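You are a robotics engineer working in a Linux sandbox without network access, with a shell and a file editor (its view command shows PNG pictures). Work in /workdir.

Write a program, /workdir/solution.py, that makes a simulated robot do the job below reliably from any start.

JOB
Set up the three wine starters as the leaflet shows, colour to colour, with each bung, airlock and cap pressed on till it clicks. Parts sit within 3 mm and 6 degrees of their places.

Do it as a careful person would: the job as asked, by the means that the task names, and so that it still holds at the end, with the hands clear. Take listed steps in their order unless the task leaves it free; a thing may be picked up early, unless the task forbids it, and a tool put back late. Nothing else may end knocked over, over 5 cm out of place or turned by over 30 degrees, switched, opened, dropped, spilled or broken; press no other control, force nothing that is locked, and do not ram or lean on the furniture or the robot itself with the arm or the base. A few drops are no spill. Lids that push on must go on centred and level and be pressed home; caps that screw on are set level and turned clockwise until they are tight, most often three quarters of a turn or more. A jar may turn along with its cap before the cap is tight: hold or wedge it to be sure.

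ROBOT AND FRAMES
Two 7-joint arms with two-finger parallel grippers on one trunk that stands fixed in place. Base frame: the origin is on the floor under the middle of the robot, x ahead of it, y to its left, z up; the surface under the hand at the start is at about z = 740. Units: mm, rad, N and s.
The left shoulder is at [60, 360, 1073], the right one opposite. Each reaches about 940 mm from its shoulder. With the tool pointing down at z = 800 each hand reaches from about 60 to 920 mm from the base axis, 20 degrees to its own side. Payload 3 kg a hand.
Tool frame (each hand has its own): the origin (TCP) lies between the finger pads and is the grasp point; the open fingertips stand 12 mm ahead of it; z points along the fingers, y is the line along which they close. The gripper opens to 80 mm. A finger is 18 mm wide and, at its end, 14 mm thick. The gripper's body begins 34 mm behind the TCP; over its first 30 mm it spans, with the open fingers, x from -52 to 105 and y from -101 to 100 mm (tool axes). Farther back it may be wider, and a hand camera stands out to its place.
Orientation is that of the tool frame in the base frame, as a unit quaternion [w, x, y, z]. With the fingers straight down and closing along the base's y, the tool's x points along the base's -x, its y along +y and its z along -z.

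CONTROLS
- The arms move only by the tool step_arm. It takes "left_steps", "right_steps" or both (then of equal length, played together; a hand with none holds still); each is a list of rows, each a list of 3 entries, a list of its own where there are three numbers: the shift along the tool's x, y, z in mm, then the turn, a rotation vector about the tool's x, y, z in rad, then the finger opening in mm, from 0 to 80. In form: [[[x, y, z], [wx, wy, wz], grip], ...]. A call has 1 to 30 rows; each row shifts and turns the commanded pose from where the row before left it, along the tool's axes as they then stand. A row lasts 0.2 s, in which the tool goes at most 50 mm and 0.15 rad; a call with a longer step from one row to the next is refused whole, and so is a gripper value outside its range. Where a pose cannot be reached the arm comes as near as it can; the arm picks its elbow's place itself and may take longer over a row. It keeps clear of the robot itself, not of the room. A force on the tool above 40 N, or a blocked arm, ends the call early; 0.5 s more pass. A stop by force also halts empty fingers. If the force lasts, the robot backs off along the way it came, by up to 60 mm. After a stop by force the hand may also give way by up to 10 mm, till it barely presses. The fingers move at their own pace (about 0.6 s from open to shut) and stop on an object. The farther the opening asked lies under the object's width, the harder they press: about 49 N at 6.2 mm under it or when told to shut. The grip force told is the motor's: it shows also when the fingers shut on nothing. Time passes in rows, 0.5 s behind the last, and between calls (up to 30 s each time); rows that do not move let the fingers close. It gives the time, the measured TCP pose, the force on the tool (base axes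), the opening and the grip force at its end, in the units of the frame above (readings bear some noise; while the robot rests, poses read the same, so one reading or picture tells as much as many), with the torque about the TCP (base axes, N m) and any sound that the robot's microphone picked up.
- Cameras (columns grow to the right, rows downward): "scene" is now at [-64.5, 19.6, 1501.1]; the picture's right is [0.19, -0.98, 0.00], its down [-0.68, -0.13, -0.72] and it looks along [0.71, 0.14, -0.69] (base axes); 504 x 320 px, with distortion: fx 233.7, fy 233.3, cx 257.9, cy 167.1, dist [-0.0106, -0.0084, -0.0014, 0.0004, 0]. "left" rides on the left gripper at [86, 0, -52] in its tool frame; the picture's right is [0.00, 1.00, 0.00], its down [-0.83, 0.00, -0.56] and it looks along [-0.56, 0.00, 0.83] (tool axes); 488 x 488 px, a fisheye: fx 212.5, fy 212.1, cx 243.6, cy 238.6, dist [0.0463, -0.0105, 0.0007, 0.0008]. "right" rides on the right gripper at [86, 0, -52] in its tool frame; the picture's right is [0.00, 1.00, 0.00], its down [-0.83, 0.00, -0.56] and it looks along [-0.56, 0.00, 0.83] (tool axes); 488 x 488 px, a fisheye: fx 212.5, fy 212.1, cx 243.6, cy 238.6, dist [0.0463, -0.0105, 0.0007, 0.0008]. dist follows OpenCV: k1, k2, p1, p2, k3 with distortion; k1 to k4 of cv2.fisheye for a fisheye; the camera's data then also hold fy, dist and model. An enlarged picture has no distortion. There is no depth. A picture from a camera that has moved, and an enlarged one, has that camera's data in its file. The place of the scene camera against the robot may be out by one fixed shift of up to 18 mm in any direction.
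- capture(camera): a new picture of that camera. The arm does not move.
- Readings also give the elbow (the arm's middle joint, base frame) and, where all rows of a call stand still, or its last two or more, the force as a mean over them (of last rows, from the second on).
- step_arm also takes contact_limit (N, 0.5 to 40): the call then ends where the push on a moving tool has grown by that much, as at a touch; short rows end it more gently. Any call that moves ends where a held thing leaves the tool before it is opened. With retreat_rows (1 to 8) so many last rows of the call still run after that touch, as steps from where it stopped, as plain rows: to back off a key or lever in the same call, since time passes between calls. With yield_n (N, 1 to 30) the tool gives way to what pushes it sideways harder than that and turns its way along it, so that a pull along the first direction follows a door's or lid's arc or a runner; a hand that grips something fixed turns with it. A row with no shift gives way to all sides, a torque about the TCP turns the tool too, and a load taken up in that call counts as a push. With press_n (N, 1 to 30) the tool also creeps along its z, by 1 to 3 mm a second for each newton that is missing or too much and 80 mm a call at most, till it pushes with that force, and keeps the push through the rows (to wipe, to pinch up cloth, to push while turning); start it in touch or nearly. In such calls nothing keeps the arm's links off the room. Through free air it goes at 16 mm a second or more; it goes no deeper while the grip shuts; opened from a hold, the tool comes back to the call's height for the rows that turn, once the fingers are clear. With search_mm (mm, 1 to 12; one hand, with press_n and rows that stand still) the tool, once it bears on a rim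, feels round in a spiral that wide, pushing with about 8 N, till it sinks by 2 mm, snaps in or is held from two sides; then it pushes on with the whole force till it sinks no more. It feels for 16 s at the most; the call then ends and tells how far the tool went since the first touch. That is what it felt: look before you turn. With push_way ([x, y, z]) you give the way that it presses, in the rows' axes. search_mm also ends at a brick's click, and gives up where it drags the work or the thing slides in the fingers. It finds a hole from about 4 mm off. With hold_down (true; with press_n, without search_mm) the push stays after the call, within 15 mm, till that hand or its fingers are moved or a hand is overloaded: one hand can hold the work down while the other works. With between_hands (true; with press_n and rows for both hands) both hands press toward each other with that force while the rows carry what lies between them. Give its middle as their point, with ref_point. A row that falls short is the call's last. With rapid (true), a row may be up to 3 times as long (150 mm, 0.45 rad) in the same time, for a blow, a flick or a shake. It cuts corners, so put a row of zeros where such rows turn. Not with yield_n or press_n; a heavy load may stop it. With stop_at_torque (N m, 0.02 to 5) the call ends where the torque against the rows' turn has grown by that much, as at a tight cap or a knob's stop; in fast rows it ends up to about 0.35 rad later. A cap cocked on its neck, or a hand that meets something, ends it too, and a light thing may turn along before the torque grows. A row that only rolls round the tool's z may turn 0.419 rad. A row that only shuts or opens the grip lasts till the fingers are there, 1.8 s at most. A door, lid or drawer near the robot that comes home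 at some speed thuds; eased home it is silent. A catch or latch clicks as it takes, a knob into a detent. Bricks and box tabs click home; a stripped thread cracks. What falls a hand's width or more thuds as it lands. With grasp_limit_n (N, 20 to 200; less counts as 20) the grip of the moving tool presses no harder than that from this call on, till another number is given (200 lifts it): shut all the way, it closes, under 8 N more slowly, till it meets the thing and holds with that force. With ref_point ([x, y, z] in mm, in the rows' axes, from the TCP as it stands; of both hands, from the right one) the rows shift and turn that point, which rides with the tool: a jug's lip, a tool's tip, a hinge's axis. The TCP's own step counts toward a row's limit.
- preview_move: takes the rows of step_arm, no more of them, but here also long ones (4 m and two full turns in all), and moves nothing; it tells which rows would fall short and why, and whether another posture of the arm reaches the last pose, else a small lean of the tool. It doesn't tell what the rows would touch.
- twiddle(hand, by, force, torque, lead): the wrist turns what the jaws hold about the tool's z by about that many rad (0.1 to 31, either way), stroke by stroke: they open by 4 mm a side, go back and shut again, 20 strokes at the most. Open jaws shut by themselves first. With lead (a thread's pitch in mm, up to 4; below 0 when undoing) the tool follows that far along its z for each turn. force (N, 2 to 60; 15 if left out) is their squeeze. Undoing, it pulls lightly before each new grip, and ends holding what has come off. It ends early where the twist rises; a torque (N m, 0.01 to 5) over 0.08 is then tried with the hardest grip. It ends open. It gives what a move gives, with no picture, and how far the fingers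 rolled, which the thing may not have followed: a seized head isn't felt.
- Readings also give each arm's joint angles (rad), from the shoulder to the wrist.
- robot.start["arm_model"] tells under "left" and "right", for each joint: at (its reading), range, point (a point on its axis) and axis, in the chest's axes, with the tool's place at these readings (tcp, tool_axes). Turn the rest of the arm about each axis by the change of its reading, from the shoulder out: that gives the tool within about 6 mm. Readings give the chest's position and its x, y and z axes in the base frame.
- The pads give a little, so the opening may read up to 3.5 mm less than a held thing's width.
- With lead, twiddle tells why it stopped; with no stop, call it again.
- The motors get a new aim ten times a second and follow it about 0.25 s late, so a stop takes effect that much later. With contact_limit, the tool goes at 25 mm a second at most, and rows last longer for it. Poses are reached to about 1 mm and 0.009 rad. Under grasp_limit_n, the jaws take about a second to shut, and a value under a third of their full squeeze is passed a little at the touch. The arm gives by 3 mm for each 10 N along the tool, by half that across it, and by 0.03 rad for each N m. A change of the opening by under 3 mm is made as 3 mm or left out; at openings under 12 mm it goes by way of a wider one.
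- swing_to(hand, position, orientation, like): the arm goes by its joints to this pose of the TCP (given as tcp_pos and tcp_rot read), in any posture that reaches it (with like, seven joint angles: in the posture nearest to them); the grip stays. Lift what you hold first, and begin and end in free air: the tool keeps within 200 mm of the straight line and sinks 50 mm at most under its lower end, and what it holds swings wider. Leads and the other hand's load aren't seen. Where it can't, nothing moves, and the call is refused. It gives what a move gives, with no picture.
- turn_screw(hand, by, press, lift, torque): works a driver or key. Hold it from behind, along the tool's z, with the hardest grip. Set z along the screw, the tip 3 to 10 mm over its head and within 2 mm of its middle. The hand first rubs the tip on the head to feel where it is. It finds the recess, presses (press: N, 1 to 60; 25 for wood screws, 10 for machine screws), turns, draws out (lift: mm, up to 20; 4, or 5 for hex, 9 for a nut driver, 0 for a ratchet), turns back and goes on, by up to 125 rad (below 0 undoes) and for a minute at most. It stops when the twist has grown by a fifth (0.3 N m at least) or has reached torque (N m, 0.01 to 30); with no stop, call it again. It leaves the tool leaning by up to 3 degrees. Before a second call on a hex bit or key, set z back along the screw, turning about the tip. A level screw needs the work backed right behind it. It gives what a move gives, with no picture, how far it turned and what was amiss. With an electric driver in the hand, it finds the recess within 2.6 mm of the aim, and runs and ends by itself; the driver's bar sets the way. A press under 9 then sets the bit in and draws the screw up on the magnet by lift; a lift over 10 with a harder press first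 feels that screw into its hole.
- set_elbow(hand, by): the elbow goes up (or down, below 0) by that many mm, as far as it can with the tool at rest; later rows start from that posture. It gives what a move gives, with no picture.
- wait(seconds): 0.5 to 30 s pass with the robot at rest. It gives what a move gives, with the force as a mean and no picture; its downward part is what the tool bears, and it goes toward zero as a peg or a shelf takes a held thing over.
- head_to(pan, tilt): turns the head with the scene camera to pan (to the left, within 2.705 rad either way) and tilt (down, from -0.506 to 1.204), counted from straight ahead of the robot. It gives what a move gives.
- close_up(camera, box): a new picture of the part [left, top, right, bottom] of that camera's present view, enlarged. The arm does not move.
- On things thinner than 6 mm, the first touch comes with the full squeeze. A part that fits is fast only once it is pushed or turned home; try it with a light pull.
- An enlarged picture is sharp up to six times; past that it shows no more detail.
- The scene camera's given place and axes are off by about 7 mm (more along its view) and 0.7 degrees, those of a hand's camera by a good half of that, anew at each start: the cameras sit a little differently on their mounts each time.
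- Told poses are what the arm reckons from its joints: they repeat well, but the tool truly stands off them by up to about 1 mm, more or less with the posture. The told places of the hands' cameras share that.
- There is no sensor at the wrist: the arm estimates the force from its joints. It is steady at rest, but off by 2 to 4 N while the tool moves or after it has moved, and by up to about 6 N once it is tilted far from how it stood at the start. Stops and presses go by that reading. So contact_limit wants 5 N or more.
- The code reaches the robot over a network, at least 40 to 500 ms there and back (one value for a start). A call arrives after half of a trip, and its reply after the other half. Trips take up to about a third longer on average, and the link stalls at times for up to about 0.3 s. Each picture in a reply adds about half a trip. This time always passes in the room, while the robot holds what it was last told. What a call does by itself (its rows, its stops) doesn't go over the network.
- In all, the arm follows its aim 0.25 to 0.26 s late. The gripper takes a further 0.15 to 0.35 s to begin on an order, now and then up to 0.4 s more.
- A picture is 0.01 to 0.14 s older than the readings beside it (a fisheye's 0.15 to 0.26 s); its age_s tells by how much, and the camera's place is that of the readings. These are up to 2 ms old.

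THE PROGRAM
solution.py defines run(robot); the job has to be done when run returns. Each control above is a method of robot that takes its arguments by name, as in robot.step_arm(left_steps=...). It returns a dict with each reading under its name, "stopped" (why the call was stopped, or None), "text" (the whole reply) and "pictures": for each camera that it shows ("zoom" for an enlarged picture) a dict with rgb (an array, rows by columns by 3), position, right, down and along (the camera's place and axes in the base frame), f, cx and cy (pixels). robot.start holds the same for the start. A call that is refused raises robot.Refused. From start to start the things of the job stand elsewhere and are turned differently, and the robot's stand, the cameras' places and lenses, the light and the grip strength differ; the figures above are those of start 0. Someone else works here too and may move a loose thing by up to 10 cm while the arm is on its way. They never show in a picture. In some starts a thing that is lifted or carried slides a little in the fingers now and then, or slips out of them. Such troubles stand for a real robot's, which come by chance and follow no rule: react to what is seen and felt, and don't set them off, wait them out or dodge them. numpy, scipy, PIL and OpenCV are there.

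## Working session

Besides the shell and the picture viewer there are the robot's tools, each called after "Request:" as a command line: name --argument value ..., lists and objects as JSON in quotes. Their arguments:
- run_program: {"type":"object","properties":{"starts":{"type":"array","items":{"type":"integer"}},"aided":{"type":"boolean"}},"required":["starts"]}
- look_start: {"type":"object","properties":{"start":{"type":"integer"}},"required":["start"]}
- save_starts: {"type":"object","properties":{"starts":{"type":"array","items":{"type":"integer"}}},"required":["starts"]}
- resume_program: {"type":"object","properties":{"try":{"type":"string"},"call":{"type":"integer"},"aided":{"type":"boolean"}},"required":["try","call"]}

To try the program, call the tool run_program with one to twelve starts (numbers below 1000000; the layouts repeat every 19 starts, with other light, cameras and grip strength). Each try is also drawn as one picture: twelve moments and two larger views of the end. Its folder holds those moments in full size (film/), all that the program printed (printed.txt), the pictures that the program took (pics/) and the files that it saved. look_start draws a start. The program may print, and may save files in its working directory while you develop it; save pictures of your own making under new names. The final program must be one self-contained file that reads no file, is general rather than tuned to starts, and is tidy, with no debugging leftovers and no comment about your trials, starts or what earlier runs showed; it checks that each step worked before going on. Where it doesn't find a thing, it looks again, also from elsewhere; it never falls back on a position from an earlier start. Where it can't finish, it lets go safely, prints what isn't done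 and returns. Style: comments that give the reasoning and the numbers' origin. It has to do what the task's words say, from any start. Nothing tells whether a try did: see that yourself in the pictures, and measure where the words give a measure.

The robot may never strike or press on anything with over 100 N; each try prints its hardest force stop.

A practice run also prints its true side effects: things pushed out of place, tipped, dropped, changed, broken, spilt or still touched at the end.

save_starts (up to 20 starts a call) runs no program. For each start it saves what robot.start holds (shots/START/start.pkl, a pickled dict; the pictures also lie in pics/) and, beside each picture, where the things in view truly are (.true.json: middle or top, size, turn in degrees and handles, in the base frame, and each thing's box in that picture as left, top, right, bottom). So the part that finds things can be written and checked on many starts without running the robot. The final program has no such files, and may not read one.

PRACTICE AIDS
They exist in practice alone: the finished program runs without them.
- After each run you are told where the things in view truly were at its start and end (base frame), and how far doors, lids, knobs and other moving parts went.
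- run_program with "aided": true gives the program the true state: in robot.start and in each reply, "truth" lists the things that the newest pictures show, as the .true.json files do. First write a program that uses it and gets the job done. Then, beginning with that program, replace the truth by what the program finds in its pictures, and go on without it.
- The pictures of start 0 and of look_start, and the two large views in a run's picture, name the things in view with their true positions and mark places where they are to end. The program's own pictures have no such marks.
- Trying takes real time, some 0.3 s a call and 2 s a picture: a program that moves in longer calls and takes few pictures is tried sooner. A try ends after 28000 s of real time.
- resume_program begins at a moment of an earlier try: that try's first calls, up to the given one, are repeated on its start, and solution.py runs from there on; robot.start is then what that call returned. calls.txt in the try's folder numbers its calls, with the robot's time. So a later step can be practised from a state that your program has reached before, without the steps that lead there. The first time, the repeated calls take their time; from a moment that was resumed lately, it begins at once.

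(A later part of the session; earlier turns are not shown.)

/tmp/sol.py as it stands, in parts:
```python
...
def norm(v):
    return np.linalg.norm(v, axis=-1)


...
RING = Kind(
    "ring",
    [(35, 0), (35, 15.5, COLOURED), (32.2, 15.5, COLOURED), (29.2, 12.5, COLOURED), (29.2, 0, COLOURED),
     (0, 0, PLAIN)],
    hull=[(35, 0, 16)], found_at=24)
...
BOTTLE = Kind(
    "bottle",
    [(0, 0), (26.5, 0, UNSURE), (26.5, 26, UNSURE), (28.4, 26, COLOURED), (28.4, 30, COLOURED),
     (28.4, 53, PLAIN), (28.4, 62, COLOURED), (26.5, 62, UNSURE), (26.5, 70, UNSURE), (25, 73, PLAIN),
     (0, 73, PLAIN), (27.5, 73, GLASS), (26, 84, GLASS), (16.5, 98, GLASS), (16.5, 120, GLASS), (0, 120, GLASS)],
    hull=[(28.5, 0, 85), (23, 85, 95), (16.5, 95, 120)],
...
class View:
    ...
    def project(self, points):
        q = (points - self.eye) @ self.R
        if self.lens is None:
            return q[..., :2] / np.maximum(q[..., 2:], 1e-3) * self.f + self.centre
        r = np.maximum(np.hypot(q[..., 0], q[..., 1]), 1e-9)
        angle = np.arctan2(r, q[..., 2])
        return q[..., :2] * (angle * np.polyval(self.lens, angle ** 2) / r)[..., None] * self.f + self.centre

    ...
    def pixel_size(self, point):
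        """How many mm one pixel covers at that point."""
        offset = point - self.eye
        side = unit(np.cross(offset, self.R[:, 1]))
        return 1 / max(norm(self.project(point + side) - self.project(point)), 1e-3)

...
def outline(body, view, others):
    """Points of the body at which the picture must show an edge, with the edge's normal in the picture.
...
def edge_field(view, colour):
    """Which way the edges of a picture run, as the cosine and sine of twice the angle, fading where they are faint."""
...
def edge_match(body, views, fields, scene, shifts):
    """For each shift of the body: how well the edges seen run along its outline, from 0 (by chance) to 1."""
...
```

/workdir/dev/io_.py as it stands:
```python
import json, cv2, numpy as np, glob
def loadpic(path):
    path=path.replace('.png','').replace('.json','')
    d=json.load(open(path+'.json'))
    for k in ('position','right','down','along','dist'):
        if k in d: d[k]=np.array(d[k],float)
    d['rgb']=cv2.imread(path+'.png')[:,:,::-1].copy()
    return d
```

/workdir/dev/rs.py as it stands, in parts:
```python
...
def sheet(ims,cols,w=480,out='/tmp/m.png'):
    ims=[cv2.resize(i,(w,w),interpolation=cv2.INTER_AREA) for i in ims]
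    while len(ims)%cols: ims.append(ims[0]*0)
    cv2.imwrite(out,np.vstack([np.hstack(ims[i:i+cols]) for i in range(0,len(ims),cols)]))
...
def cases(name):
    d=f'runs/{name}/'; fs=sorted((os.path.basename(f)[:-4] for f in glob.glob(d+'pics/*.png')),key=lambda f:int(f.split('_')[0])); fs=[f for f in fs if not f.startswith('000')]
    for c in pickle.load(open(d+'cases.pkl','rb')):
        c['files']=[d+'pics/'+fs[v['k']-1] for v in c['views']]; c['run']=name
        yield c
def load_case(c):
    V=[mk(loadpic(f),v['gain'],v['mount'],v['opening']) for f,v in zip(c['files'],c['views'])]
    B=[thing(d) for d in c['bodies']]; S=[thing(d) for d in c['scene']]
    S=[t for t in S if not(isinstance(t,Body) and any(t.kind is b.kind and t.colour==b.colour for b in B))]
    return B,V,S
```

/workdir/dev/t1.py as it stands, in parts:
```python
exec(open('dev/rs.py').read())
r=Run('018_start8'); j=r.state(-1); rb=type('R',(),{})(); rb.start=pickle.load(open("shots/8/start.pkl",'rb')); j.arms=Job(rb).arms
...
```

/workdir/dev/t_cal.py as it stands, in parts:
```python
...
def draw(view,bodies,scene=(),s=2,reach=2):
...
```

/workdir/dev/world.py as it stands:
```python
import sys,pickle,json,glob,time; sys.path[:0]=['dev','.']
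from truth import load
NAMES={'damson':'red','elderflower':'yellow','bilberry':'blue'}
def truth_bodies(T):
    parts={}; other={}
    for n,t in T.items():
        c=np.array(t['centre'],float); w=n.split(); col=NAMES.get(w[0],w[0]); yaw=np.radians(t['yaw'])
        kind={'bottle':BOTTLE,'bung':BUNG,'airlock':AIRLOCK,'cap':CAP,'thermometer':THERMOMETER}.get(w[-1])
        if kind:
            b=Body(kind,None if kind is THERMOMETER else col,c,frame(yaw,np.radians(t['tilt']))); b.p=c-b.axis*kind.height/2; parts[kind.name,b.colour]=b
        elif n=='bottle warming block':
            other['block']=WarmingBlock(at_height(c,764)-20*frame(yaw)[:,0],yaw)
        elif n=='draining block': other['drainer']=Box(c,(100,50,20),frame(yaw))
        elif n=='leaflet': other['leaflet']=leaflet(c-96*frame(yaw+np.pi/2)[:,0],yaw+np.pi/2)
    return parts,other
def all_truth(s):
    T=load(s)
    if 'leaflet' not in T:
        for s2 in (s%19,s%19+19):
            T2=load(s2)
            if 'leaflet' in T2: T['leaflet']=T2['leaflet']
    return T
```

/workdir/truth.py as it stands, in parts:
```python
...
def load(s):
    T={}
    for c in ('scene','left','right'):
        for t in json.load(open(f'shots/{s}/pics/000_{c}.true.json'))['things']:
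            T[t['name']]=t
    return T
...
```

```bash
cd /workdir; sed -n 1,40p dev/t_cal.py | head -30; grep -n "def draw" -A12 dev/*.py | head -30; cat > /tmp/a.py <<'E'
exec(open('dev/rs.py').read())
ims=[]
for r in ['019_start1','019_start3','019_start8','019_start2','018_start5']:
    k=0
    for c in cases(r):
        if c['what']=='is' and c['bodies'][0][0]=='cap':
            B,V,S=load_case(c)
            m=edge_match(B[0],V,[edge_field(v,B[0].colour) for v in V],S,np.zeros((1,3)))[0]
            if m<0.3 and c['truth'] and norm(B[0].middle-c['truth']['centre'])<4:
                print(r,c['n'],c['by'],B[0],round(m,2),(B[0].middle-c['truth']['centre']).round(1),c['files'][0][-14:], len(outline(B[0],V[0],S)[0]))
                k+=1
                if k<=2: ims.append((B,V,S))
import pickle
out=[]
for B,V,S in ims[:8]:
    im=np.ascontiguousarray(np.clip(V[0].rgb,0,255).astype(np.uint8)[...,::-1])
    pts,nn=outline(B[0],V[0],S)
    for p in V[0].project(pts): cv2.circle(im,tuple(int(x) for x in p),2,(0,255,0),-1)
    out.append(im)
sheet(out,4,400)
E
python3 /tmp/a.py
```

```text
import sys; sys.path[:0]=['dev','.']
exec(open('src/a_things.py').read()+open('src/b_vision.py').read())
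from io_ import *
import time
MC=np.array([[0,1,0],[-.8272,0,-.562],[-.562,0,.8272]]).T
def mk(pic,gain=np.ones(3),mount=np.zeros(6),opening=80):
    Rc=np.array([pic['right'],pic['down'],pic['along']]).T; R=Rc@MC.T
    return View(pic,gain,mount,(pic['position']-R@[86,0,-52],R),opening)
def draw(view,bodies,scene=(),s=2,reach=2):
    im=cv2.resize(np.clip(view.rgb[:,:,::-1],0,255).astype(np.uint8),None,fx=s,fy=s,interpolation=cv2.INTER_CUBIC)
    for b in bodies:
        P,N=outline(b,view,[t for t in (*bodies,*scene) if t is not b])
        if not len(P): continue
        q,ok=find_edges(view,P,N,b.colour,reach)
        for i,u in enumerate(view.project(P)):
            cv2.circle(im,(int((u[0]+.5)*s*4-2),int((u[1]+.5)*s*4-2)),4,(0,255,0) if ok[i] else (255,0,255),-1,shift=2)
    return im
if __name__=='__main__':
    d='runs/006_start0/pics/'
    g=white_balance(mk(loadpic(d+'000_left'))); print(g)
    t=time.time(); blk=find_block([mk(loadpic(d+'000_left'),g),mk(loadpic(d+'000_right'),white_balance(mk(loadpic(d+'000_right'))))]); print(blk.p,np.degrees(blk.yaw),time.time()-t)
    for name,fs in (('zoom',['%03d_zoom'%i for i in (14,17,21,24)]),('zoom3',['%03d_zoom'%i for i in (14,17,21)]),('zoom6',['%03d_zoom'%i for i in (14,17,21,24,28,29)]),('fish',['%03d_left'%i for i in (13,16,20,23)]),('fish3',['%03d_left'%i for i in (0,13,16,20)])):
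        b=WarmingBlock(blk.p,blk.yaw); V=[mk(loadpic(d+f),g) for f in fs]; t=time.time()
        sh,n,m=fit_block(b,V,[],calibrate=True); print(name,round(sh,2),n,m[:3].round(2),m[3:].round(4),b.p.round(2),np.degrees(b.yaw).round(2),round(time.time()-t,1))
dev/t_cal.py:9:def draw(view,bodies,scene=(),s=2,reach=2):
dev/t_cal.py-10-    im=cv2.resize(np.clip(view.rgb[:,:,::-1],0,255).astype(np.uint8),None,fx=s,fy=s,interpolation=cv2.INTER_CUBIC)
dev/t_cal.py-11-    for b in bodies:
dev/t_cal.py-12-        P,N=outline(b,view,[t for t in (*bodies,*scene) if t is not b])
dev/t_cal.py-13-        if not len(P): continue
dev/t_cal.py-14-        q,ok=find_edges(view,P,N,b.colour,reach)
dev/t_cal.py-15-        for i,u in enumerate(view.project(P)):
dev/t_cal.py-16-            cv2.circle(im,(int((u[0]+.5)*s*4-2),int((u[1]+.5)*s*4-2)),4,(0,255,0) if ok[i] else (255,0,255),-1,shift=2)
dev/t_cal.py-17-    return im
dev/t_cal.py-18-if __name__=='__main__':
dev/t_cal.py-19-    d='runs/006_start0/pics/'
dev/t_cal.py-20-    g=white_balance(mk(loadpic(d+'000_left'))); print(g)
dev/t_cal.py-21-    t=time.time(); blk=find_block([mk(loadpic(d+'000_left'),g),mk(loadpic(d+'000_right'),white_balance(mk(loadpic(d+'000_right'))))]); print(blk.p,np.degrees(blk.yaw),time.time()-t)
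--
dev/vis0.py:84:def draw(view,P,ok=None,im=None,s=2):
dev/vis0.py-85-    if im is None: im=cv2.resize(np.clip(view.rgb[:,:,::-1],0,255).astype(np.uint8),None,fx=s,fy=s,interpolation=cv2.INTER_CUBIC)
dev/vis0.py-86-    for i,q in enumerate(view.project(P)):
dev/vis0.py-87-        cv2.circle(im,(int((q[0]+.5)*s*4),int((q[1]+.5)*s*4)),4,(0,255,0) if ok is None or ok[i] else (255,0,255),-1,shift=2)
dev/vis0.py-88-    return im
019_start1 267 ['is_gone', 'confirm', 'take'] red cap 0.23 [-0.8  0.1  0. ] /pics/304_zoom 94
019_start1 286 ['is_gone', 'confirm', 'take'] red cap 0.28 [-0.9 -0.3  0. ] /pics/324_zoom 94
019_start1 332 ['is_gone', 'confirm', 'take'] blue cap 0.22 [-3.2  1.4  0. ] /pics/373_zoom 97
019_start1 348 ['is_gone', 'confirm', 'take'] blue cap 0.21 [-2.7  1.5  0. ] /pics/390_zoom 97
019_start1 364 ['is_gone', 'confirm', 'take'] blue cap 0.23 [-2.3  1.4  0. ] /pics/407_zoom 97
019_start1 380 ['is_gone', 'confirm', 'take'] blue cap 0.22 [-2.8  1.2  0. ] /pics/424_zoom 96
019_start1 396 ['is_gone', 'confirm', 'take'] blue cap 0.2 [-2.5  1.3  0. ] /pics/441_zoom 97
019_start1 414 ['is_gone', 'confirm', 'take'] blue cap 0.23 [-2.5  1.2  0. ] /pics/460_zoom 97
019_start1 430 ['is_gone', 'confirm', 'take'] blue cap 0.21 [-2.7  1.4  0. ] /pics/476_zoom 96
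019_start1 446 ['is_gone', 'confirm', 'take'] blue cap 0.2 [-2.4  1.3  0. ] /pics/493_zoom 97
019_start3 233 ['is_gone', 'confirm', 'take'] red cap 0.25 [-0.4 -0.8  0. ] /pics/270_zoom 96
019_start3 252 ['is_gone', 'confirm', 'take'] red cap 0.25 [ 0.2 -0.7  0. ] /pics/291_zoom 96
019_start3 279 ['is_gone', 'confirm', 'take'] yellow cap 0.25 [ 0.6 -1.   0. ] /pics/320_zoom 96
019_start3 296 ['is_gone', 'confirm', 'take'] yellow cap 0.25 [ 0.2 -0.9  0. ] /pics/338_zoom 96
019_start3 333 ['is_gone', 'confirm', 'take'] blue cap 0.26 [-0.8 -0.8  0. ] /pics/378_zoom 95
019_start3 337 ['is_gone', 'confirm', 'take'] blue cap 0.19 [-1.2 -0.6  0. ] /pics/382_zoom 93
019_start3 349 ['is_gone', 'confirm', 'take'] blue cap 0.27 [-0.9 -0.7  0. ] /pics/395_zoom 95
019_start3 353 ['is_gone', 'confirm', 'take'] blue cap 0.18 [-1.1 -0.6  0. ] /pics/399_zoom 93
019_start3 365 ['is_gone', 'confirm', 'take'] blue cap 0.25 [-0.8 -0.8  0. ] /pics/411_zoom 96
019_start3 379 ['is_gone', 'confirm', 'take'] blue cap 0.28 [-0.6 -0.8  0. ] /pics/426_zoom 96
019_start3 383 ['is_gone', 'confirm', 'take'] blue cap 0.19 [-1.1 -0.8  0. ] /pics/430_zoom 93
019_start3 395 ['is_gone', 'confirm', 'take'] blue cap 0.29 [-0.7 -0.9  0. ] /pics/443_zoom 96
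019_start3 399 ['is_gone', 'confirm', 'take'] blue cap 0.22 [-0.9 -0.8  0. ] /pics/447_zoom 93
019_start3 411 ['is_gone', 'confirm', 'take'] blue cap 0.3 [-0.9 -0.8  0. ] /pics/460_zoom 95
019_start3 415 ['is_gone', 'confirm', 'take'] blue cap 0.18 [-1.2 -0.7  0. ] /pics/464_zoom 93
019_start3 427 ['is_gone', 'confirm', 'take'] blue cap 0.25 [-0.8 -0.8  0. ] /pics/477_zoom 96
019_start3 431 ['is_gone', 'confirm', 'take'] blue cap 0.2 [-1.2 -1.3  0. ] /pics/481_zoom 93
019_start8 285 ['is_gone', 'confirm', 'take'] red cap 0.27 [1.1 1.  0. ] /pics/322_zoom 96
019_start8 328 ['is_gone', 'confirm', 'take'] blue cap 0.17 [0.4 2.  0. ] /pics/367_zoom 95
019_start8 345 ['is_gone', 'confirm', 'take'] blue cap 0.17 [0.6 1.9 0. ] /pics/385_zoom 94
019_start8 362 ['is_gone', 'confirm', 'take'] blue cap 0.18 [0.8 1.6 0. ] /pics/403_zoom 94
019_start8 379 ['is_gone', 'confirm', 'take'] blue cap 0.17 [0.6 2.1 0. ] /pics/421_zoom 95
019_start8 398 ['is_gone', 'confirm', 'take'] blue cap 0.16 [0.9 2.1 0. ] /pics/441_zoom 95
019_start8 415 ['is_gone', 'confirm', 'take'] blue cap 0.17 [0.8 1.7 0. ] /pics/459_zoom 95
019_start8 432 ['is_gone', 'confirm', 'take'] blue cap 0.16 [1.  1.7 0. ] /pics/477_zoom 95
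019_start8 451 ['is_gone', 'confirm', 'take'] blue cap 0.18 [0.7 1.9 0. ] /pics/497_zoom 95
019_start2 351 ['is_gone', 'confirm', 'take'] yellow cap 0.27 [-1.2  2.2  0. ] /pics/395_zoom 95
019_start2 367 ['is_gone', 'confirm', 'take'] blue cap 0.18 [1.9 0.9 0. ] /pics/412_zoom 96
019_start2 380 ['is_gone', 'confirm', 'take'] blue cap 0.21 [2. 1. 0.] /pics/426_zoom 97
019_start2 393 ['is_gone', 'confirm', 'take'] blue cap 0.21 [1.9 0.9 0. ] /pics/439_zoom 97
019_start2 406 ['is_gone', 'confirm', 'take'] blue cap 0.24 [1.6 1.2 0. ] /pics/453_zoom 97
019_start2 419 ['is_gone', 'confirm', 'take'] blue cap 0.18 [1.8 1.3 0. ] /pics/467_zoom 97
019_start2 432 ['is_gone', 'confirm', 'take'] blue cap 0.21 [1.6 1.4 0. ] /pics/480_zoom 96
019_start2 445 ['is_gone', 'confirm', 'take'] blue cap 0.24 [1.7 1.2 0. ] /pics/494_zoom 98
019_start2 460 ['is_gone', 'confirm', 'take'] blue cap 0.21 [1.7 1.4 0. ] /pics/510_zoom 98
```

View /tmp/m.png

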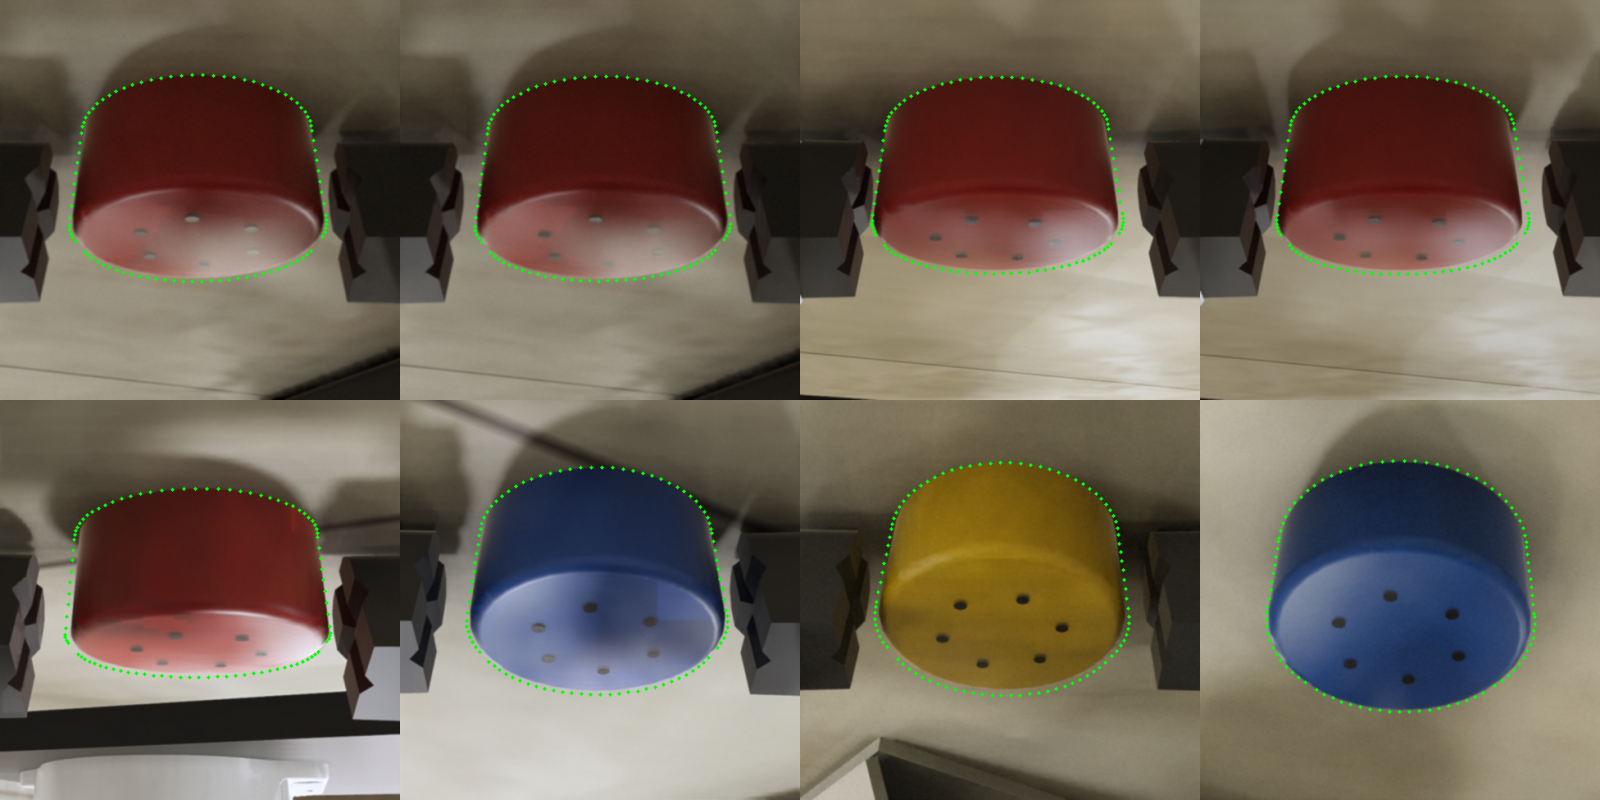

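```bash
cd /workdir; for s in 1 3 8; do echo "-- $s"; awk '/===== red bung/{f=1} /===== red airlock/{f=0} f' runs/019_start$s/log.txt | grep -v "fit_block\|is_there\|swing\|installed\|step_arm" | cut -c1-150 | sed 's/  */ /g' | head -34; done
```

```text
-- 1
 89 145.8 ===== red bung
 89 145.8 plan 3.39 right slant -10 h 29.4 w 36 spins [ 40. 210.] to [401. 52. 870.] 0.0 cpu 0.4
 95 156.1 fit red bung [ 1. 88.] moved [ 0.2 -0.6 0. ] 0.0
 99 160.9 fit red bung [ 1. 90.] moved [-0.5 -0.4 0. ] 0.0
 100 163.1 taken [ 546.5 -353.3 779.5] lean 0.0 err [-1.5 -1.3 -0.5] tilt 0 age 0 w 26.9
 104 170.7 fit red bung [ 0.87 89. ] moved [2.7 0.2 0.4] 1.0
 104 170.7 fit red bottle [ 0.79 246. ] moved [ 0. -0.9 0. ] 0.0
 105 172.2 aimed [402. 50.6 916.6] lean 0.6 err [4. 1.6 0.6] tilt 1 age 0 slid(tool) [0.3 0.5 0.7] REL ahead -4.7 across 1.4
 108 176.9 lowered False [402.2 51.5 897.6] lean 0.1 err [ 4.2 1.5 -0.4] tilt 1 age 0 over 14.1
 111 178.4 fit red bung [ 0.82 93. ] moved [-0.1 -0.1 -0.1] 0.7
 111 178.4 fit red bottle [ 0.79 243. ] moved [ 0.3 -0.3 0. ] 0.0
 112 179.9 aimed [401.5 50.2 917.1] lean 0.5 err [4.5 1.2 0.1] tilt 1 age 0 slid(tool) [-0.1 -0.1 0.3] REL ahead -4.7 across 1.0
 115 184.7 lowered False [401.1 51.2 897.5] lean 0.0 err [4.1 1.2 0.5] tilt 1 age 0 over 14.0
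 118 186.1 fit red bung [ 0.83 94. ] moved [-0.1 -0. 0. ] 0.5
 118 186.1 fit red bottle [ 0.79 247. ] moved [ 0.6 -0.5 0. ] 0.0
 119 187.7 aimed [404.5 52.3 916.7] lean 0.2 err [ 4.5 1.3 -0.3] tilt 1 age 0 slid(tool) [-0.3 -0. -0. ] REL ahead -5.5 across 1.5
 122 192.5 lowered False [403.3 53.4 897.4] lean 0.2 err [4.3 1.4 0.4] tilt 1 age 0 over 13.9
 125 193.9 fit red bung [ 0.82 93. ] moved [0.1 0. 0.1] 0.2
 125 193.9 fit red bottle [ 0.78 251. ] moved [ 0.6 -0.6 0. ] 0.0
 128 195.4 fit red bung [ 0.83 93. ] moved [-0.1 -0. -0. ] 0.2
 128 195.4 fit red bottle [ 0.77 245. ] moved [ 0.6 -0.4 0. ] 0.0
 129 196.9 aimed [400.7 50. 917.1] lean 0.2 err [4.7 1. 0.1] tilt 1 age 0 slid(tool) [-0.3 -0.4 0.3] REL ahead -5.4 across 1.8
 132 201.7 lowered False [399.5 51.5 897.8] lean 0.2 err [ 4.5 1.5 -0.2] tilt 1 age 0 over 14.3
 135 203.1 fit red bung [ 0.82 93. ] moved [-0. 0. 0.1] 0.2
 135 203.1 fit red bottle [ 0.81 244. ] moved [ 0.5 -0.4 0. ] 0.0
 138 204.6 fit red bung [ 0.82 93. ] moved [ 0. -0. 0.] 0.0
 138 204.6 fit red bottle [ 0.77 248. ] moved [ 0.4 -0.2 0. ] 0.0
 139 206.2 aimed [405.8 53.1 917.2] lean 0.3 err [3.8 1.1 0.2] tilt 1 age 0 slid(tool) [0.4 0.1 0.1] REL ahead -4.8 across 1.5
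 140 209.1 lowered True [405.6 54. 885.1] lean 0.3 err [4.6 2. 0.1] tilt 1 age 0 over 1.6
 141 211.3 pressed True [406. 54.5 884. ] lean 0.4 err [ 4. 1.5 -0. ] tilt 1 age 0
 145 213.7 fit red bung [ 1. 89.] moved [-2.6 -1.5 0. ] 0.0
 145 213.7 put [402. 52.9 883.5] lean 0.0 err [ 1. 0.9 -0.5] tilt 0 age 0
 145 213.7 ===== yellow bung
 145 213.7 plan 0.81 left slant 15 h 29.9 w 36 spins [130. 210.] to [486. 63. 870.] 0.0 cpu 0.5
-- 3
 87 173.9 ===== red bung
 87 173.9 plan 0.67 left slant 20 h 30.4 w 36 spins [260. 210.] to [539. 13. 870.] 0.0 cpu 0.5
 91 181.0 fit red bung [ 0.98 94. ] moved [ 0.5 -0. 0. ] 0.0
 95 187.2 fit red bung [ 1. 91.] moved [0. 0.4 0. ] 0.0
 96 190.5 taken [ 449.8 -224.4 779.5] lean 0.0 err [-0.2 -0.4 -0.5] tilt 0 age 0 w 28.8
 100 195.8 fit red bung [ 0.95 75. ] moved [1.3 1.8 1.2] 1.2
 100 195.8 fit red bottle [ 0.76 245. ] moved [-0.2 -0.7 0. ] 0.0
 101 198.5 aimed [539.6 16.2 917.8] lean 0.5 err [0.6 1.2 1.8] tilt 1 age 0 slid(tool) [ 0. -0.4 1.2] REL ahead -2.6 across -2.4
 103 203.2 lowered True [540.1 14.2 887. ] lean 0.2 err [1.1 1.2 1. ] tilt 1 age 0 over 3.5
 104 205.7 pressed True [540. 15.1 885. ] lean 0.4 err [1. 1.1 1. ] tilt 0 age 0
 108 209.0 fit red bung [ 0.98 92. ] moved [0.1 0.1 0. ] 0.0
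 108 209.0 put [539.7 13.9 883.5] lean 0.0 err [-0.3 -1.1 -0.5] tilt 0 age 0
 108 209.0 ===== yellow bung
 108 209.0 plan 1.87 left slant 15 h 29.9 w 36 spins [170. 210.] to [482. 77. 870.] 0.0 cpu 0.4
 112 215.5 fit yellow bung [ 1. 94.] moved [ 0.7 -1.4 0. ] 0.0
 116 221.8 fit yellow bung [ 0.98 88. ] moved [0.4 0. 0. ] 0.0
 117 225.3 taken [ 392.4 -139.8 779.5] lean 0.0 err [ 0.4 0.2 -0.5] tilt 0 age 0 w 28.5
 121 230.6 fit yellow bung [ 0.91 77. ] moved [1. 1.7 1.6] 1.2
 121 230.6 fit yellow bottle [ 0.76 249. ] moved [-0.6 -0.9 0. ] 0.0
 122 233.2 aimed [481.1 77.2 917.7] lean 0.1 err [2.1 2.2 1.7] tilt 1 age 0 slid(tool) [-0.9 -0.4 0.5] REL ahead -3.8 across -3.0
 125 239.0 lowered False [481.3 77.1 898.7] lean 0.1 err [1.3 2.1 1.7] tilt 1 age 0 over 15.2
 128 240.7 fit yellow bung [ 0.96 79. ] moved [0. 0.1 0.1] 0.8
 128 240.7 fit yellow bottle [ 0.79 249. ] moved [-0.7 -0.8 0. ] 0.0
 129 243.4 aimed [479.7 76.5 917.7] lean 0.3 err [1.7 2.5 1.7] tilt 2 age 0 slid(tool) [-0.6 0. 0.4] REL ahead -3.4 across -2.4
 132 249.1 lowered False [480.5 75.5 898.7] lean 0.3 err [1.5 2.5 1.7] tilt 2 age 0 over 15.2
 135 250.8 fit yellow bung [ 0.95 77. ] moved [0.1 0.1 0.1] 0.5
 135 250.8 fit yellow bottle [ 0.75 249. ] moved [-0.6 -0.9 0. ] 0.0
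 136 253.5 aimed [482.3 78.5 917.5] lean 0.2 err [2.3 2.5 1.5] tilt 2 age 0 slid(tool) [-0.9 -0.3 0.1] REL ahead -4.5 across -1.8
 137 256.6 lowered True [483.2 77.8 887. ] lean 0.1 err [2.2 1.8 1. ] tilt 2 age 0 over 3.5
 138 259.2 pressed True [483.9 78. 885.4] lean 0.6 err [1.9 2. 1.4] tilt 0 age 0
 142 262.4 fit yellow bung [ 1. 94.] moved [-0.9 -0.7 0. ] 0.0
 142 262.4 put [481.6 75.8 883.5] lean 0.0 err [-0.4 -1.2 -0.5] tilt 0 age 0
 142 262.4 ===== blue bung
 142 262.4 plan 0.09 left slant 10 h 29.4 w 36 spins [210. 0.] to [424. 139. 870.] 0.0 cpu 0.4
-- 8
 114 182.0 ===== red bung
 114 182.0 plan 0.67 left slant 20 h 30.4 w 36 spins [230. 210.] to [714. 188. 870.] 0.0 cpu 0.5
 118 189.5 fit red bung [ 0.99 95. ] moved [1.6 0.4 0. ] 0.0
 122 194.2 fit red bung [ 0.98 92. ] moved [0.2 0.3 0. ] 0.0
 123 196.2 taken [573. -58. 779.5] lean 0.0 err [ 2. 2. -0.5] tilt 0 age 0 w 29.0
 127 200.6 fit red bung [ 0.88 74. ] moved [ 0.5 -1.1 1.3] 1.4
 127 200.6 fit red bottle [ 0.72 248. ] moved [ 0.1 -0.9 0. ] 0.0
 128 202.0 aimed [715.5 186.6 917.2] lean 0.1 err [2.5 0.6 1.2] tilt 1 age 0 slid(tool) [0.1 0.7 0.5] REL ahead -1.1 across 0.5
 129 204.8 lowered True [716. 189.1 886.4] lean 0.2 err [3. 0.1 1.4] tilt 1 age 0 over 2.9
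 130 207.3 pressed True [717.1 188.7 884.9] lean 0.6 err [ 3.1 -0.3 0.9] tilt 0 age 0
 134 209.8 fit red bung [ 0.96 92. ] moved [-0.4 0.7 0. ] 0.0
 134 209.8 put [714.9 190.3 883.5] lean 0.0 err [ 0.9 1.3 -0.5] tilt 0 age 0
 134 209.8 ===== yellow bung
 134 209.8 plan 0.81 right slant 15 h 29.9 w 36 spins [140. 210.] to [637. 224. 870.] 0.0 cpu 0.4
 140 224.8 fit yellow bung [ 1. 93.] moved [ 0.3 -2.5 0. ] 0.0
 144 229.4 fit yellow bung [ 0.76 89. ] moved [0.1 0.1 0. ] 0.0
 145 231.4 taken [566. 42.2 779.5] lean 0.0 err [-0. -0.8 -0.5] tilt 0 age 0 w 29.1
 149 236.5 fit yellow bung [ 0.86 72. ] moved [ 1.6 -1.1 -1.4] 1.7
 149 236.5 fit yellow bottle [ 0.72 248. ] moved [-0.6 -0.9 0. ] 0.0
 152 237.9 fit yellow bung [ 0.85 72. ] moved [ 0.3 -0.1 0.2] 0.5
 152 237.9 fit yellow bottle [ 0.72 247. ] moved [-0.5 -1.4 0. ] 0.0
 153 239.3 aimed [634.7 220.4 917. ] lean 0.2 err [2.7 0.4 2. ] tilt 3 age 0 slid(tool) [-1.9 1.6 3.4] REL ahead -1.3 across 1.2
 156 245.2 lowered False [637.7 220.8 887.7] lean 0.6 err [ 2.7 -0.2 2.7] tilt 2 age 0 over 4.2
 159 246.6 fit yellow bung [ 0.89 73. ] moved [-0.1 -0. -0.1] 0.3
 159 246.6 fit yellow bottle [ 0.77 248. ] moved [-0.8 -1.3 0. ] 0.0
 160 248.0 aimed [634.7 218.5 917.2] lean 0.5 err [2.7 0.5 2.2] tilt 3 age 0 slid(tool) [-2.1 1.8 3.6] REL ahead -0.7 across -0.0
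 163 252.9 lowered False [635. 219.5 899.5] lean 0.2 err [3. 0.5 2.5] tilt 3 age 0 over 16.0
 166 254.2 fit yellow bung [ 0.88 73. ] moved [-0.1 -0. 0. ] 0.3
 166 254.2 fit yellow bottle [ 0.75 244. ] moved [-0.3 -1. 0. ] 0.0
 167 255.6 aimed [636.9 220.2 917.9] lean 0.2 err [2.9 0.2 1.9] tilt 3 age 0 slid(tool) [-2.1 1.4 3.3] REL ahead -1.9 across 0.2
 169 259.8 lowered True [638.9 220.7 887.4] lean 0.3 err [ 2.9 -0.3 2.4] tilt 2 age 0 over 3.9
 170 262.6 pressed True [638.1 220. 885.8] lean 0.4 err [ 2.1 -0. 1.8] tilt 0 age 0
 174 265.0 fit yellow bung [ 1. 93.] moved [-1. -1.4 0. ] 0.0
 174 265.0 put [637.5 219.8 883.5] lean 0.0 err [ 1.5 -0.2 -0.5] tilt 0 age 0
```

```bash
cd /workdir; cat > /tmp/a.py <<'E'
exec(open('dev/rs.py').read())
out=[]
for r,n in [('019_start1',104),('019_start3',121),('019_start8',149)]:
    for c in cases(r):
        if c['what']=='fit' and c['n']==n and c['bodies'][0][0]=='bung':
            B,V,S=load_case(c)
            out.append(draw(V[0],B+[t for t in S if isinstance(t,Body) and t.kind in(BOTTLE,RING) and t.colour==B[0].colour],[t for t in S if not(isinstance(t,Body) and t.kind in(BOTTLE,RING) and t.colour==B[0].colour)],s=1,reach=8)); print(V[0].shape,V[0].pixel_size(B[0].middle))
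sheet(out,3,660)
E
python3 /tmp/a.py
```

```text
[488 488] 0.32144970258209715
[488 488] 0.24885745808538834
[488 488] 0.2422070504196695
```

View /tmp/m.png

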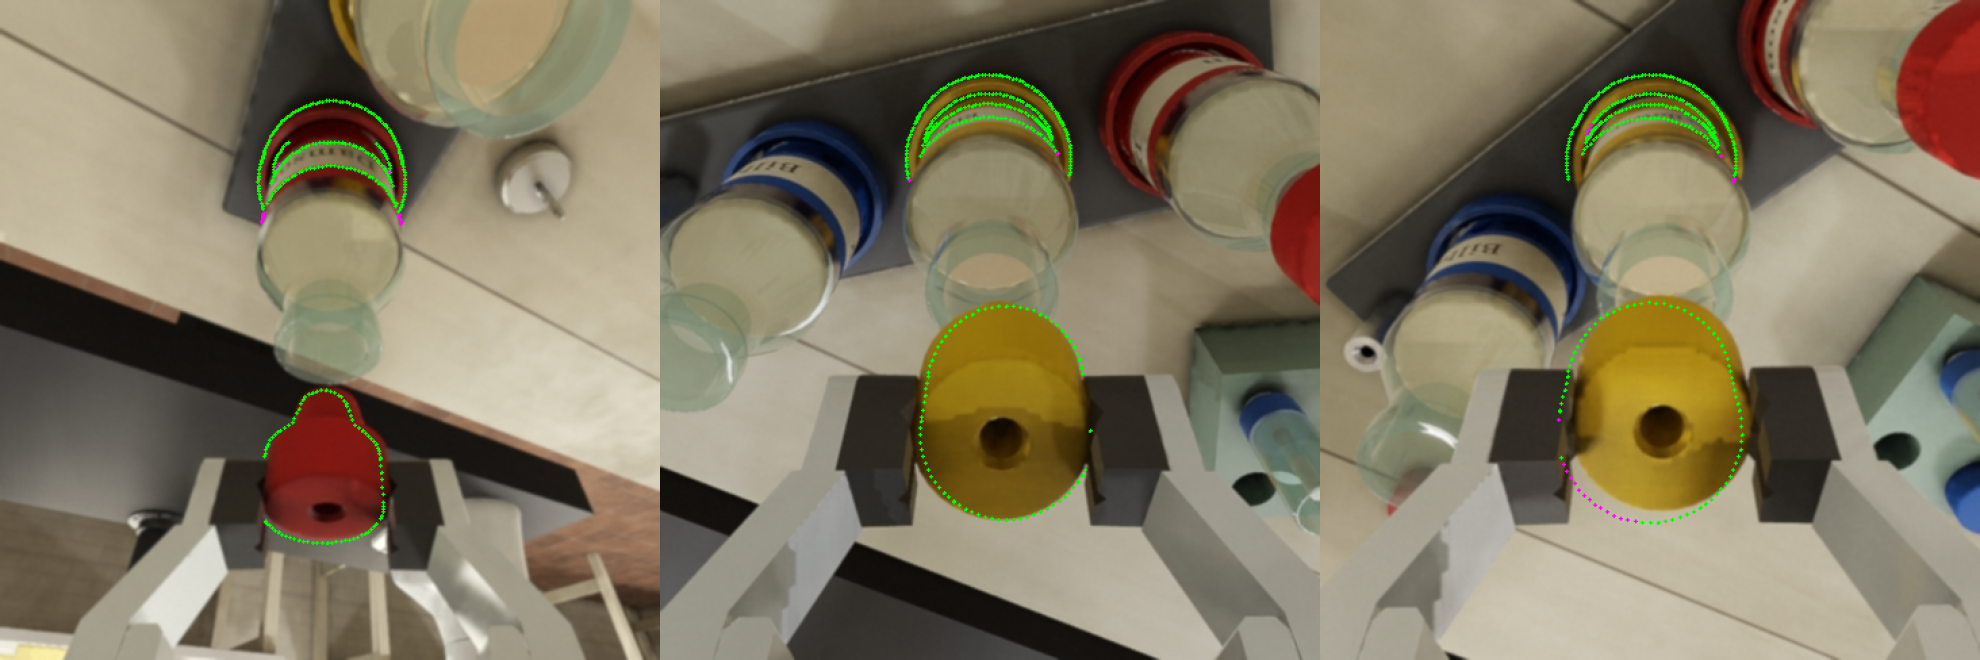

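```bash
cd /workdir; awk '/===== red cap/{f=1} f' runs/019_start2/log.txt | cut -c1-260 | sed 's/  */ /g' | head -12; ls runs/019_start2 runs/019_start2/film | head -30; sed -n '249,253p' runs/019_start2/calls.txt | cut -c1-400; cat runs/019_start4/log.txt | cut -c1-150 | tail -18
```

```text
 245 453.0 ===== red cap
 245 453.0 plan 0.0 right slant 0 h 14.0 w 37 spins [0. 0.] to [437. -11. 944.] 0.0 cpu 0.6
 249 460.2 fit red cap [ 1. 97.] moved [-0.4 -0. 0. ] 0.0
 249 460.2 is_there red cap 0.58 True 
 251 464.7 [step_arm lim=6.0] stop=the arm was blocked (for heard=None F=[-1.2, 0.4, 0.2] z=796.9 w=46.9
 252 466.5 [step_arm lim=6.0] stop=the arm was blocked (for heard=None F=[-0.6, 1.1, -1.1] z=798.5 w=46.9
 252 466.5 take TROUBLE the fingers met something on their way to the red cap
 260 479.9 fit red cap [ 1. 196.] moved [ 0.2 -0.2 0. ] 0.0
 260 479.9 fit red cap [ 0.87 193. ] moved [-0.8 -0.9 0. ] 0.0
 260 479.9 fit red cap [ 0.42 195. ] moved [-0.7 1. 0. ] 2.2
 260 479.9 fit red cap [ 0.42 197. ] moved [0.3 0.1 0. ] 5.5
 260 479.9 fit red cap [ 0.41 194. ] moved [-0.6 0.7 0. ] 7.3
runs/019_start2:
calls.txt
cases.pkl
film
film.png
log.txt
pics
printed.txt
solution.py
states.pkl

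runs/019_start2/film:
00_0s.png
01_26s.png
02_80s.png
03_113s.png
04_163s.png
05_204s.png
06_298s.png
07_370s.png
08_515s.png
09_638s.png
10_831s.png
11_893s.png
249 461.1 s close_up
250 462.6 s step_arm
251 464.7 s step_arm
252 466.5 s step_arm
253 470.0 s step_arm
  26   46.4 survey cpu 11 block [522.5 228.3 764. ] 89.0 [[5.674, -3.307, 4.039, -0.011, 0.002, -0.001], [-0.231, -1.893, 0.301, 0.002, 0.005, -0.011]
  26   46.4    red bung [ 474.6 -160.5  779.5] lean 0.0 err [-1.4  1.5  0.5] tilt 0 age 0
  26   46.4    yellow bung [483.9 -57.4 779.5] lean 0.0 err [-1.1  1.6  0.5] tilt 0 age 0
  26   46.4    blue bung [ 479.4 -108.9  779.5] lean 0.0 err [-1.6  1.1  0.5] tilt 0 age 0
  26   46.4    red cap [708.7 584.5 748. ] lean 0.0 err [-2.3  0.5  0. ] tilt 0 age 0
  26   46.4    yellow cap [635.7 429.8 748. ] lean 0.0 err [-1.3  0.8  0. ] tilt 0 age 0
  26   46.4    blue cap [367.9 498.2 748. ] lean 0.0 err [-2.1  1.2  0. ] tilt 0 age 0
  26   46.4    red bottle [687.5 177.5 800. ] lean 0.0 err [-2.5  1.5  0. ] tilt 0 age 0
  26   46.4    yellow bottle [569.2 641.6 800. ] lean 0.0 err [-1.8 -0.4  0. ] tilt 0 age 0
  26   46.4    blue bottle [497.  513.8 800. ] lean 0.0 err [-1.  -0.2  0. ] tilt 0 age 0
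  26   46.4    red airlock [ 534.2 -113.9  799. ] lean 0.0 err [-1.8  1.1  0. ] tilt 0 age 0
  26   46.4    yellow airlock [ 529.3 -165.4  799. ] lean 0.0 err [-2.7  1.6  0. ] tilt 0 age 0
  26   46.4    blue airlock [538.7 -62.3 799. ] lean 0.0 err [-2.3  0.7  0. ] tilt 0 age 0
  26   46.4    thermometer [821. 367. 764.] lean 180.0 err [138. 317.   6.] tilt 92 age 0
  26   46.4 ===== red bottle
  26   46.4 plan inf cpu 2.1
  26   46.4 install TROUBLE no grip reaches the red bottle
  28   63.0    swing right from [1.56, 0.555, -0.86, 1.452, 0.421, 1.326, 1.269] to [0.902, 0.408, 0.007, 1.466, -0.007, 1.265, 1.506]
```

```bash
cd /workdir; grep -n "blocked" runs/*/log.txt | cut -c1-150 | head -20; cat > solution.py <<'E'
def run(robot):
    s=robot.start
    print({k:v for k,v in s.items() if k.startswith('right_') and any(w in k for w in ('tcp','joint','elbow'))})
    rows=[[[0,0,4],[0,0,0],47]]*8
    print(robot.preview_move(right_steps=rows)['text'][:500])
    r=robot.step_arm(right_steps=rows,contact_limit=6)
    print(r['stopped']); print({k:v for k,v in r.items() if k.startswith('right_') and any(w in k for w in ('tcp','joint','elbow'))})
    r=robot.step_arm(right_steps=rows[:5])
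    print(r['stopped']); print({k:v for k,v in r.items() if k.startswith('right_') and any(w in k for w in ('tcp','joint','elbow'))})
E
```

```text
runs/019_start2/log.txt:229: 251  464.7    [step_arm lim=6.0] stop=the arm was blocked (for heard=None F=[-1.2, 0.4, 0.2] z=796.9 w=46.9
runs/019_start2/log.txt:230: 252  466.5    [step_arm lim=6.0] stop=the arm was blocked (for heard=None F=[-0.6, 1.1, -1.1] z=798.5 w=46.9
runs/019_start2/log.txt:242: 266  493.6    [step_arm lim=6.0] stop=the arm was blocked (for heard=None F=[-1.8, 0.7, -0.4] z=793.1 w=46.9
runs/019_start2/log.txt:243: 267  495.6    [step_arm lim=6.0] stop=the arm was blocked (for heard=None F=[-1.8, 1.7, -0.5] z=793.0 w=46.9
runs/019_start2/log.txt:255: 281  522.5    [step_arm lim=6.0] stop=the arm was blocked (for heard=None F=[-1.5, 0.8, -1.5] z=789.7 w=46.9
runs/019_start2/log.txt:256: 282  524.5    [step_arm lim=6.0] stop=the arm was blocked (for heard=None F=[-2.1, 1.2, -0.7] z=790.5 w=46.9
runs/019_start2/log.txt:268: 296  551.4    [step_arm lim=6.0] stop=the arm was blocked (for heard=None F=[-0.9, 1.4, -0.9] z=786.5 w=46.9
runs/019_start2/log.txt:269: 297  553.4    [step_arm lim=6.0] stop=the arm was blocked (for heard=None F=[-1.1, 0.8, -0.3] z=786.9 w=46.9
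runs/019_start2/log.txt:281: 311  580.4    [step_arm lim=6.0] stop=the arm was blocked (for heard=None F=[-1.2, 1.1, -0.6] z=784.8 w=46.9
runs/019_start2/log.txt:282: 312  582.5    [step_arm lim=6.0] stop=the arm was blocked (for heard=None F=[-2.2, 0.9, -0.2] z=784.9 w=46.9
runs/019_start2/log.txt:294: 326  610.1    [step_arm lim=6.0] stop=the arm was blocked (for heard=None F=[0.2, 0.5, -1.7] z=782.0 w=46.9
```

Request:
resume_program --try "019_start2" --call 250

```text
start 2: the program ran to its end; ended at 467 s after 3 calls; force stops 0; side effects: ys lock yellow is still touched; picture: runs/020_start2/film.png
truly, at the start (base frame, mm): bottle warming block middle [425.0, 94.0, 770.0], turned 96.0 degrees; damson starter bottle middle [638.0, 320.0, 800.0], turned 70.0 degrees; elderflower starter bottle middle [429.0, 497.0, 800.0], turned -65.0 degrees; bilberry starter bottle middle [352.0, 357.0, 800.0], turned 128.0 degrees; dial thermometer middle [370.0, -146.0, 758.0], turned -51.0 degrees; red bung middle [620.0, -173.0, 779.0], turned -85.0 degrees; red airlock middle [671.0, -116.0, 799.0], turned -85.0 degrees; red airlock cap middle [587.0, 86.0, 748.0], turned 143.0 degrees; yellow bung middle [610.0, -69.0, 779.0], turned -85.0 degrees; yellow airlock middle [675.0, -168.0, 799.0], turned -85.0 degrees; yellow airlock cap middle [805.0, 363.0, 748.0], turned -20.0 degrees; blue bung middle [615.0, -121.0, 779.0], turned -85.0 degrees; blue airlock middle [666.0, -64.0, 799.0], turned -85.0 degrees; blue airlock cap middle [551.0, 174.0, 748.0], turned 96.0 degrees; draining block middle [645.0, -144.0, 760.0], turned -85.0 degrees
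truly, at the end (base frame, mm): bottle warming block middle [425.0, 94.0, 770.0], turned 96.0 degrees; damson starter bottle middle [436.0, -10.0, 824.0], turned 71.0 degrees; elderflower starter bottle middle [428.0, 76.0, 825.0], turned -55.0 degrees; bilberry starter bottle middle [418.0, 159.0, 824.0], turned 128.0 degrees; dial thermometer middle [370.0, -146.0, 758.0], turned -51.0 degrees; red bung middle [436.0, -10.0, 884.0], turned -105.0 degrees; red airlock middle [436.0, -10.0, 916.0], turned -135.0 degrees; red airlock cap middle [587.0, 86.0, 748.0], turned 143.0 degrees; yellow bung middle [429.0, 77.0, 884.0], turned 135.0 degrees; yellow airlock middle [429.0, 77.0, 917.0], turned -74.0 degrees; yellow airlock cap middle [805.0, 363.0, 748.0], turned -20.0 degrees; blue bung middle [418.0, 159.0, 884.0], turned 96.0 degrees; blue airlock middle [418.0, 159.0, 916.0], turned -34.0 degrees; blue airlock cap middle [551.0, 174.0, 748.0], turned 96.0 degrees; draining block middle [645.0, -145.0, 760.0], turned -85.0 degrees; leaflet middle [885.0, 70.0, 873.0], turned -96.0 degrees
{'right_tcp_pos': [586.6, 86.1, 799.1], 'right_tcp_rot': [0.002, 0.003, 1.0, 0.001], 'right_joint angles': [0.564, 0.801, 0.161, 1.613, -0.173, 0.738, 0.81], 'right_elbow': [293.0, -196.8, 1233.9]}
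every row is in reach
stopped in row 5 (right hand): the arm was blocked (forearm on something outside); the commanded pose is now the measured one
{'right_tcp_pos': [590.6, 89.7, 797.3], 'right_tcp_rot': [0.007, 0.003, 1.0, 0.007], 'right_joint angles': [0.564, 0.813, 0.161, 1.6, -0.171, 0.721, 0.806], 'right_elbow': [294.1, -195.9, 1231.1]}
stopped in row 4 (right hand): the arm was blocked (forearm on something outside); the commanded pose is now the measured one
{'right_tcp_pos': [594.7, 94.2, 799.2], 'right_tcp_rot': [0.013, 0.003, 1.0, 0.014], 'right_joint angles': [0.565, 0.82, 0.159, 1.588, -0.169, 0.709, 0.806], 'right_elbow': [295.0, -194.9, 1228.8]}
```

```bash
cd /workdir; ls runs/020_start2/film runs/020_start2; python3 -c "
import cv2,glob,numpy as np
fs=sorted(glob.glob('runs/020_start2/film/*'))
im=cv2.imread('runs/020_start2/film.png'); print(im.shape)
a=cv2.imread(fs[-1]); print(a.shape)
b=cv2.imread('runs/019_start2/film/00_0s.png')
cv2.imwrite('/tmp/m.png',np.hstack([a,b]))
"; python3 -c "
import pickle,numpy as np
s=pickle.load(open('/workdir/shots/0/start.pkl','rb'))
np.set_printoptions(precision=2,suppress=True,linewidth=200)
for k in ('left','right'):
  m=s['arm_model'][k]; print(k,np.array(m['point']).round().tolist(),np.array(m['axis']).round(2).tolist(),m['tcp'])
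"
```

```text
runs/020_start2:
calls.txt
film
film.png
printed.txt
solution.py

runs/020_start2/film:
00_0s.png
01_26s.png
02_49s.png
03_86s.png
04_113s.png
05_142s.png
06_172s.png
07_216s.png
08_259s.png
09_334s.png
10_391s.png
11_467s.png
(1000, 1280, 3)
(400, 640, 3)
left [[60.0, 360.0, 0.0], [60.0, 360.0, 0.0], [-10.0, 378.0, 308.0], [65.0, 349.0, 326.0], [413.0, 218.0, 201.0], [413.0, 218.0, 201.0], [496.0, 188.0, 94.0]] [[0.0, 0.0, -1.0], [0.25, 0.97, 0.0], [0.22, -0.06, -0.97], [0.36, 0.93, 0.03], [-0.81, 0.3, 0.51], [0.34, 0.94, 0.0], [-0.0, 0.0, 1.0]] [496.0, 188.0, -6.4]
right [[60.0, -360.0, 0.0], [60.0, -360.0, 0.0], [63.0, -360.0, 316.0], [145.0, -350.0, 315.0], [519.0, -303.0, 206.0], [519.0, -303.0, 206.0], [607.0, -292.0, 99.0]] [[0.0, 0.0, 1.0], [-0.09, 1.0, 0.0], [0.01, 0.0, 1.0], [-0.12, 0.99, 0.0], [0.87, 0.11, -0.47], [-0.12, 0.99, 0.0], [0.0, 0.0, -1.0]] [606.8, -292.2, -0.6]
```

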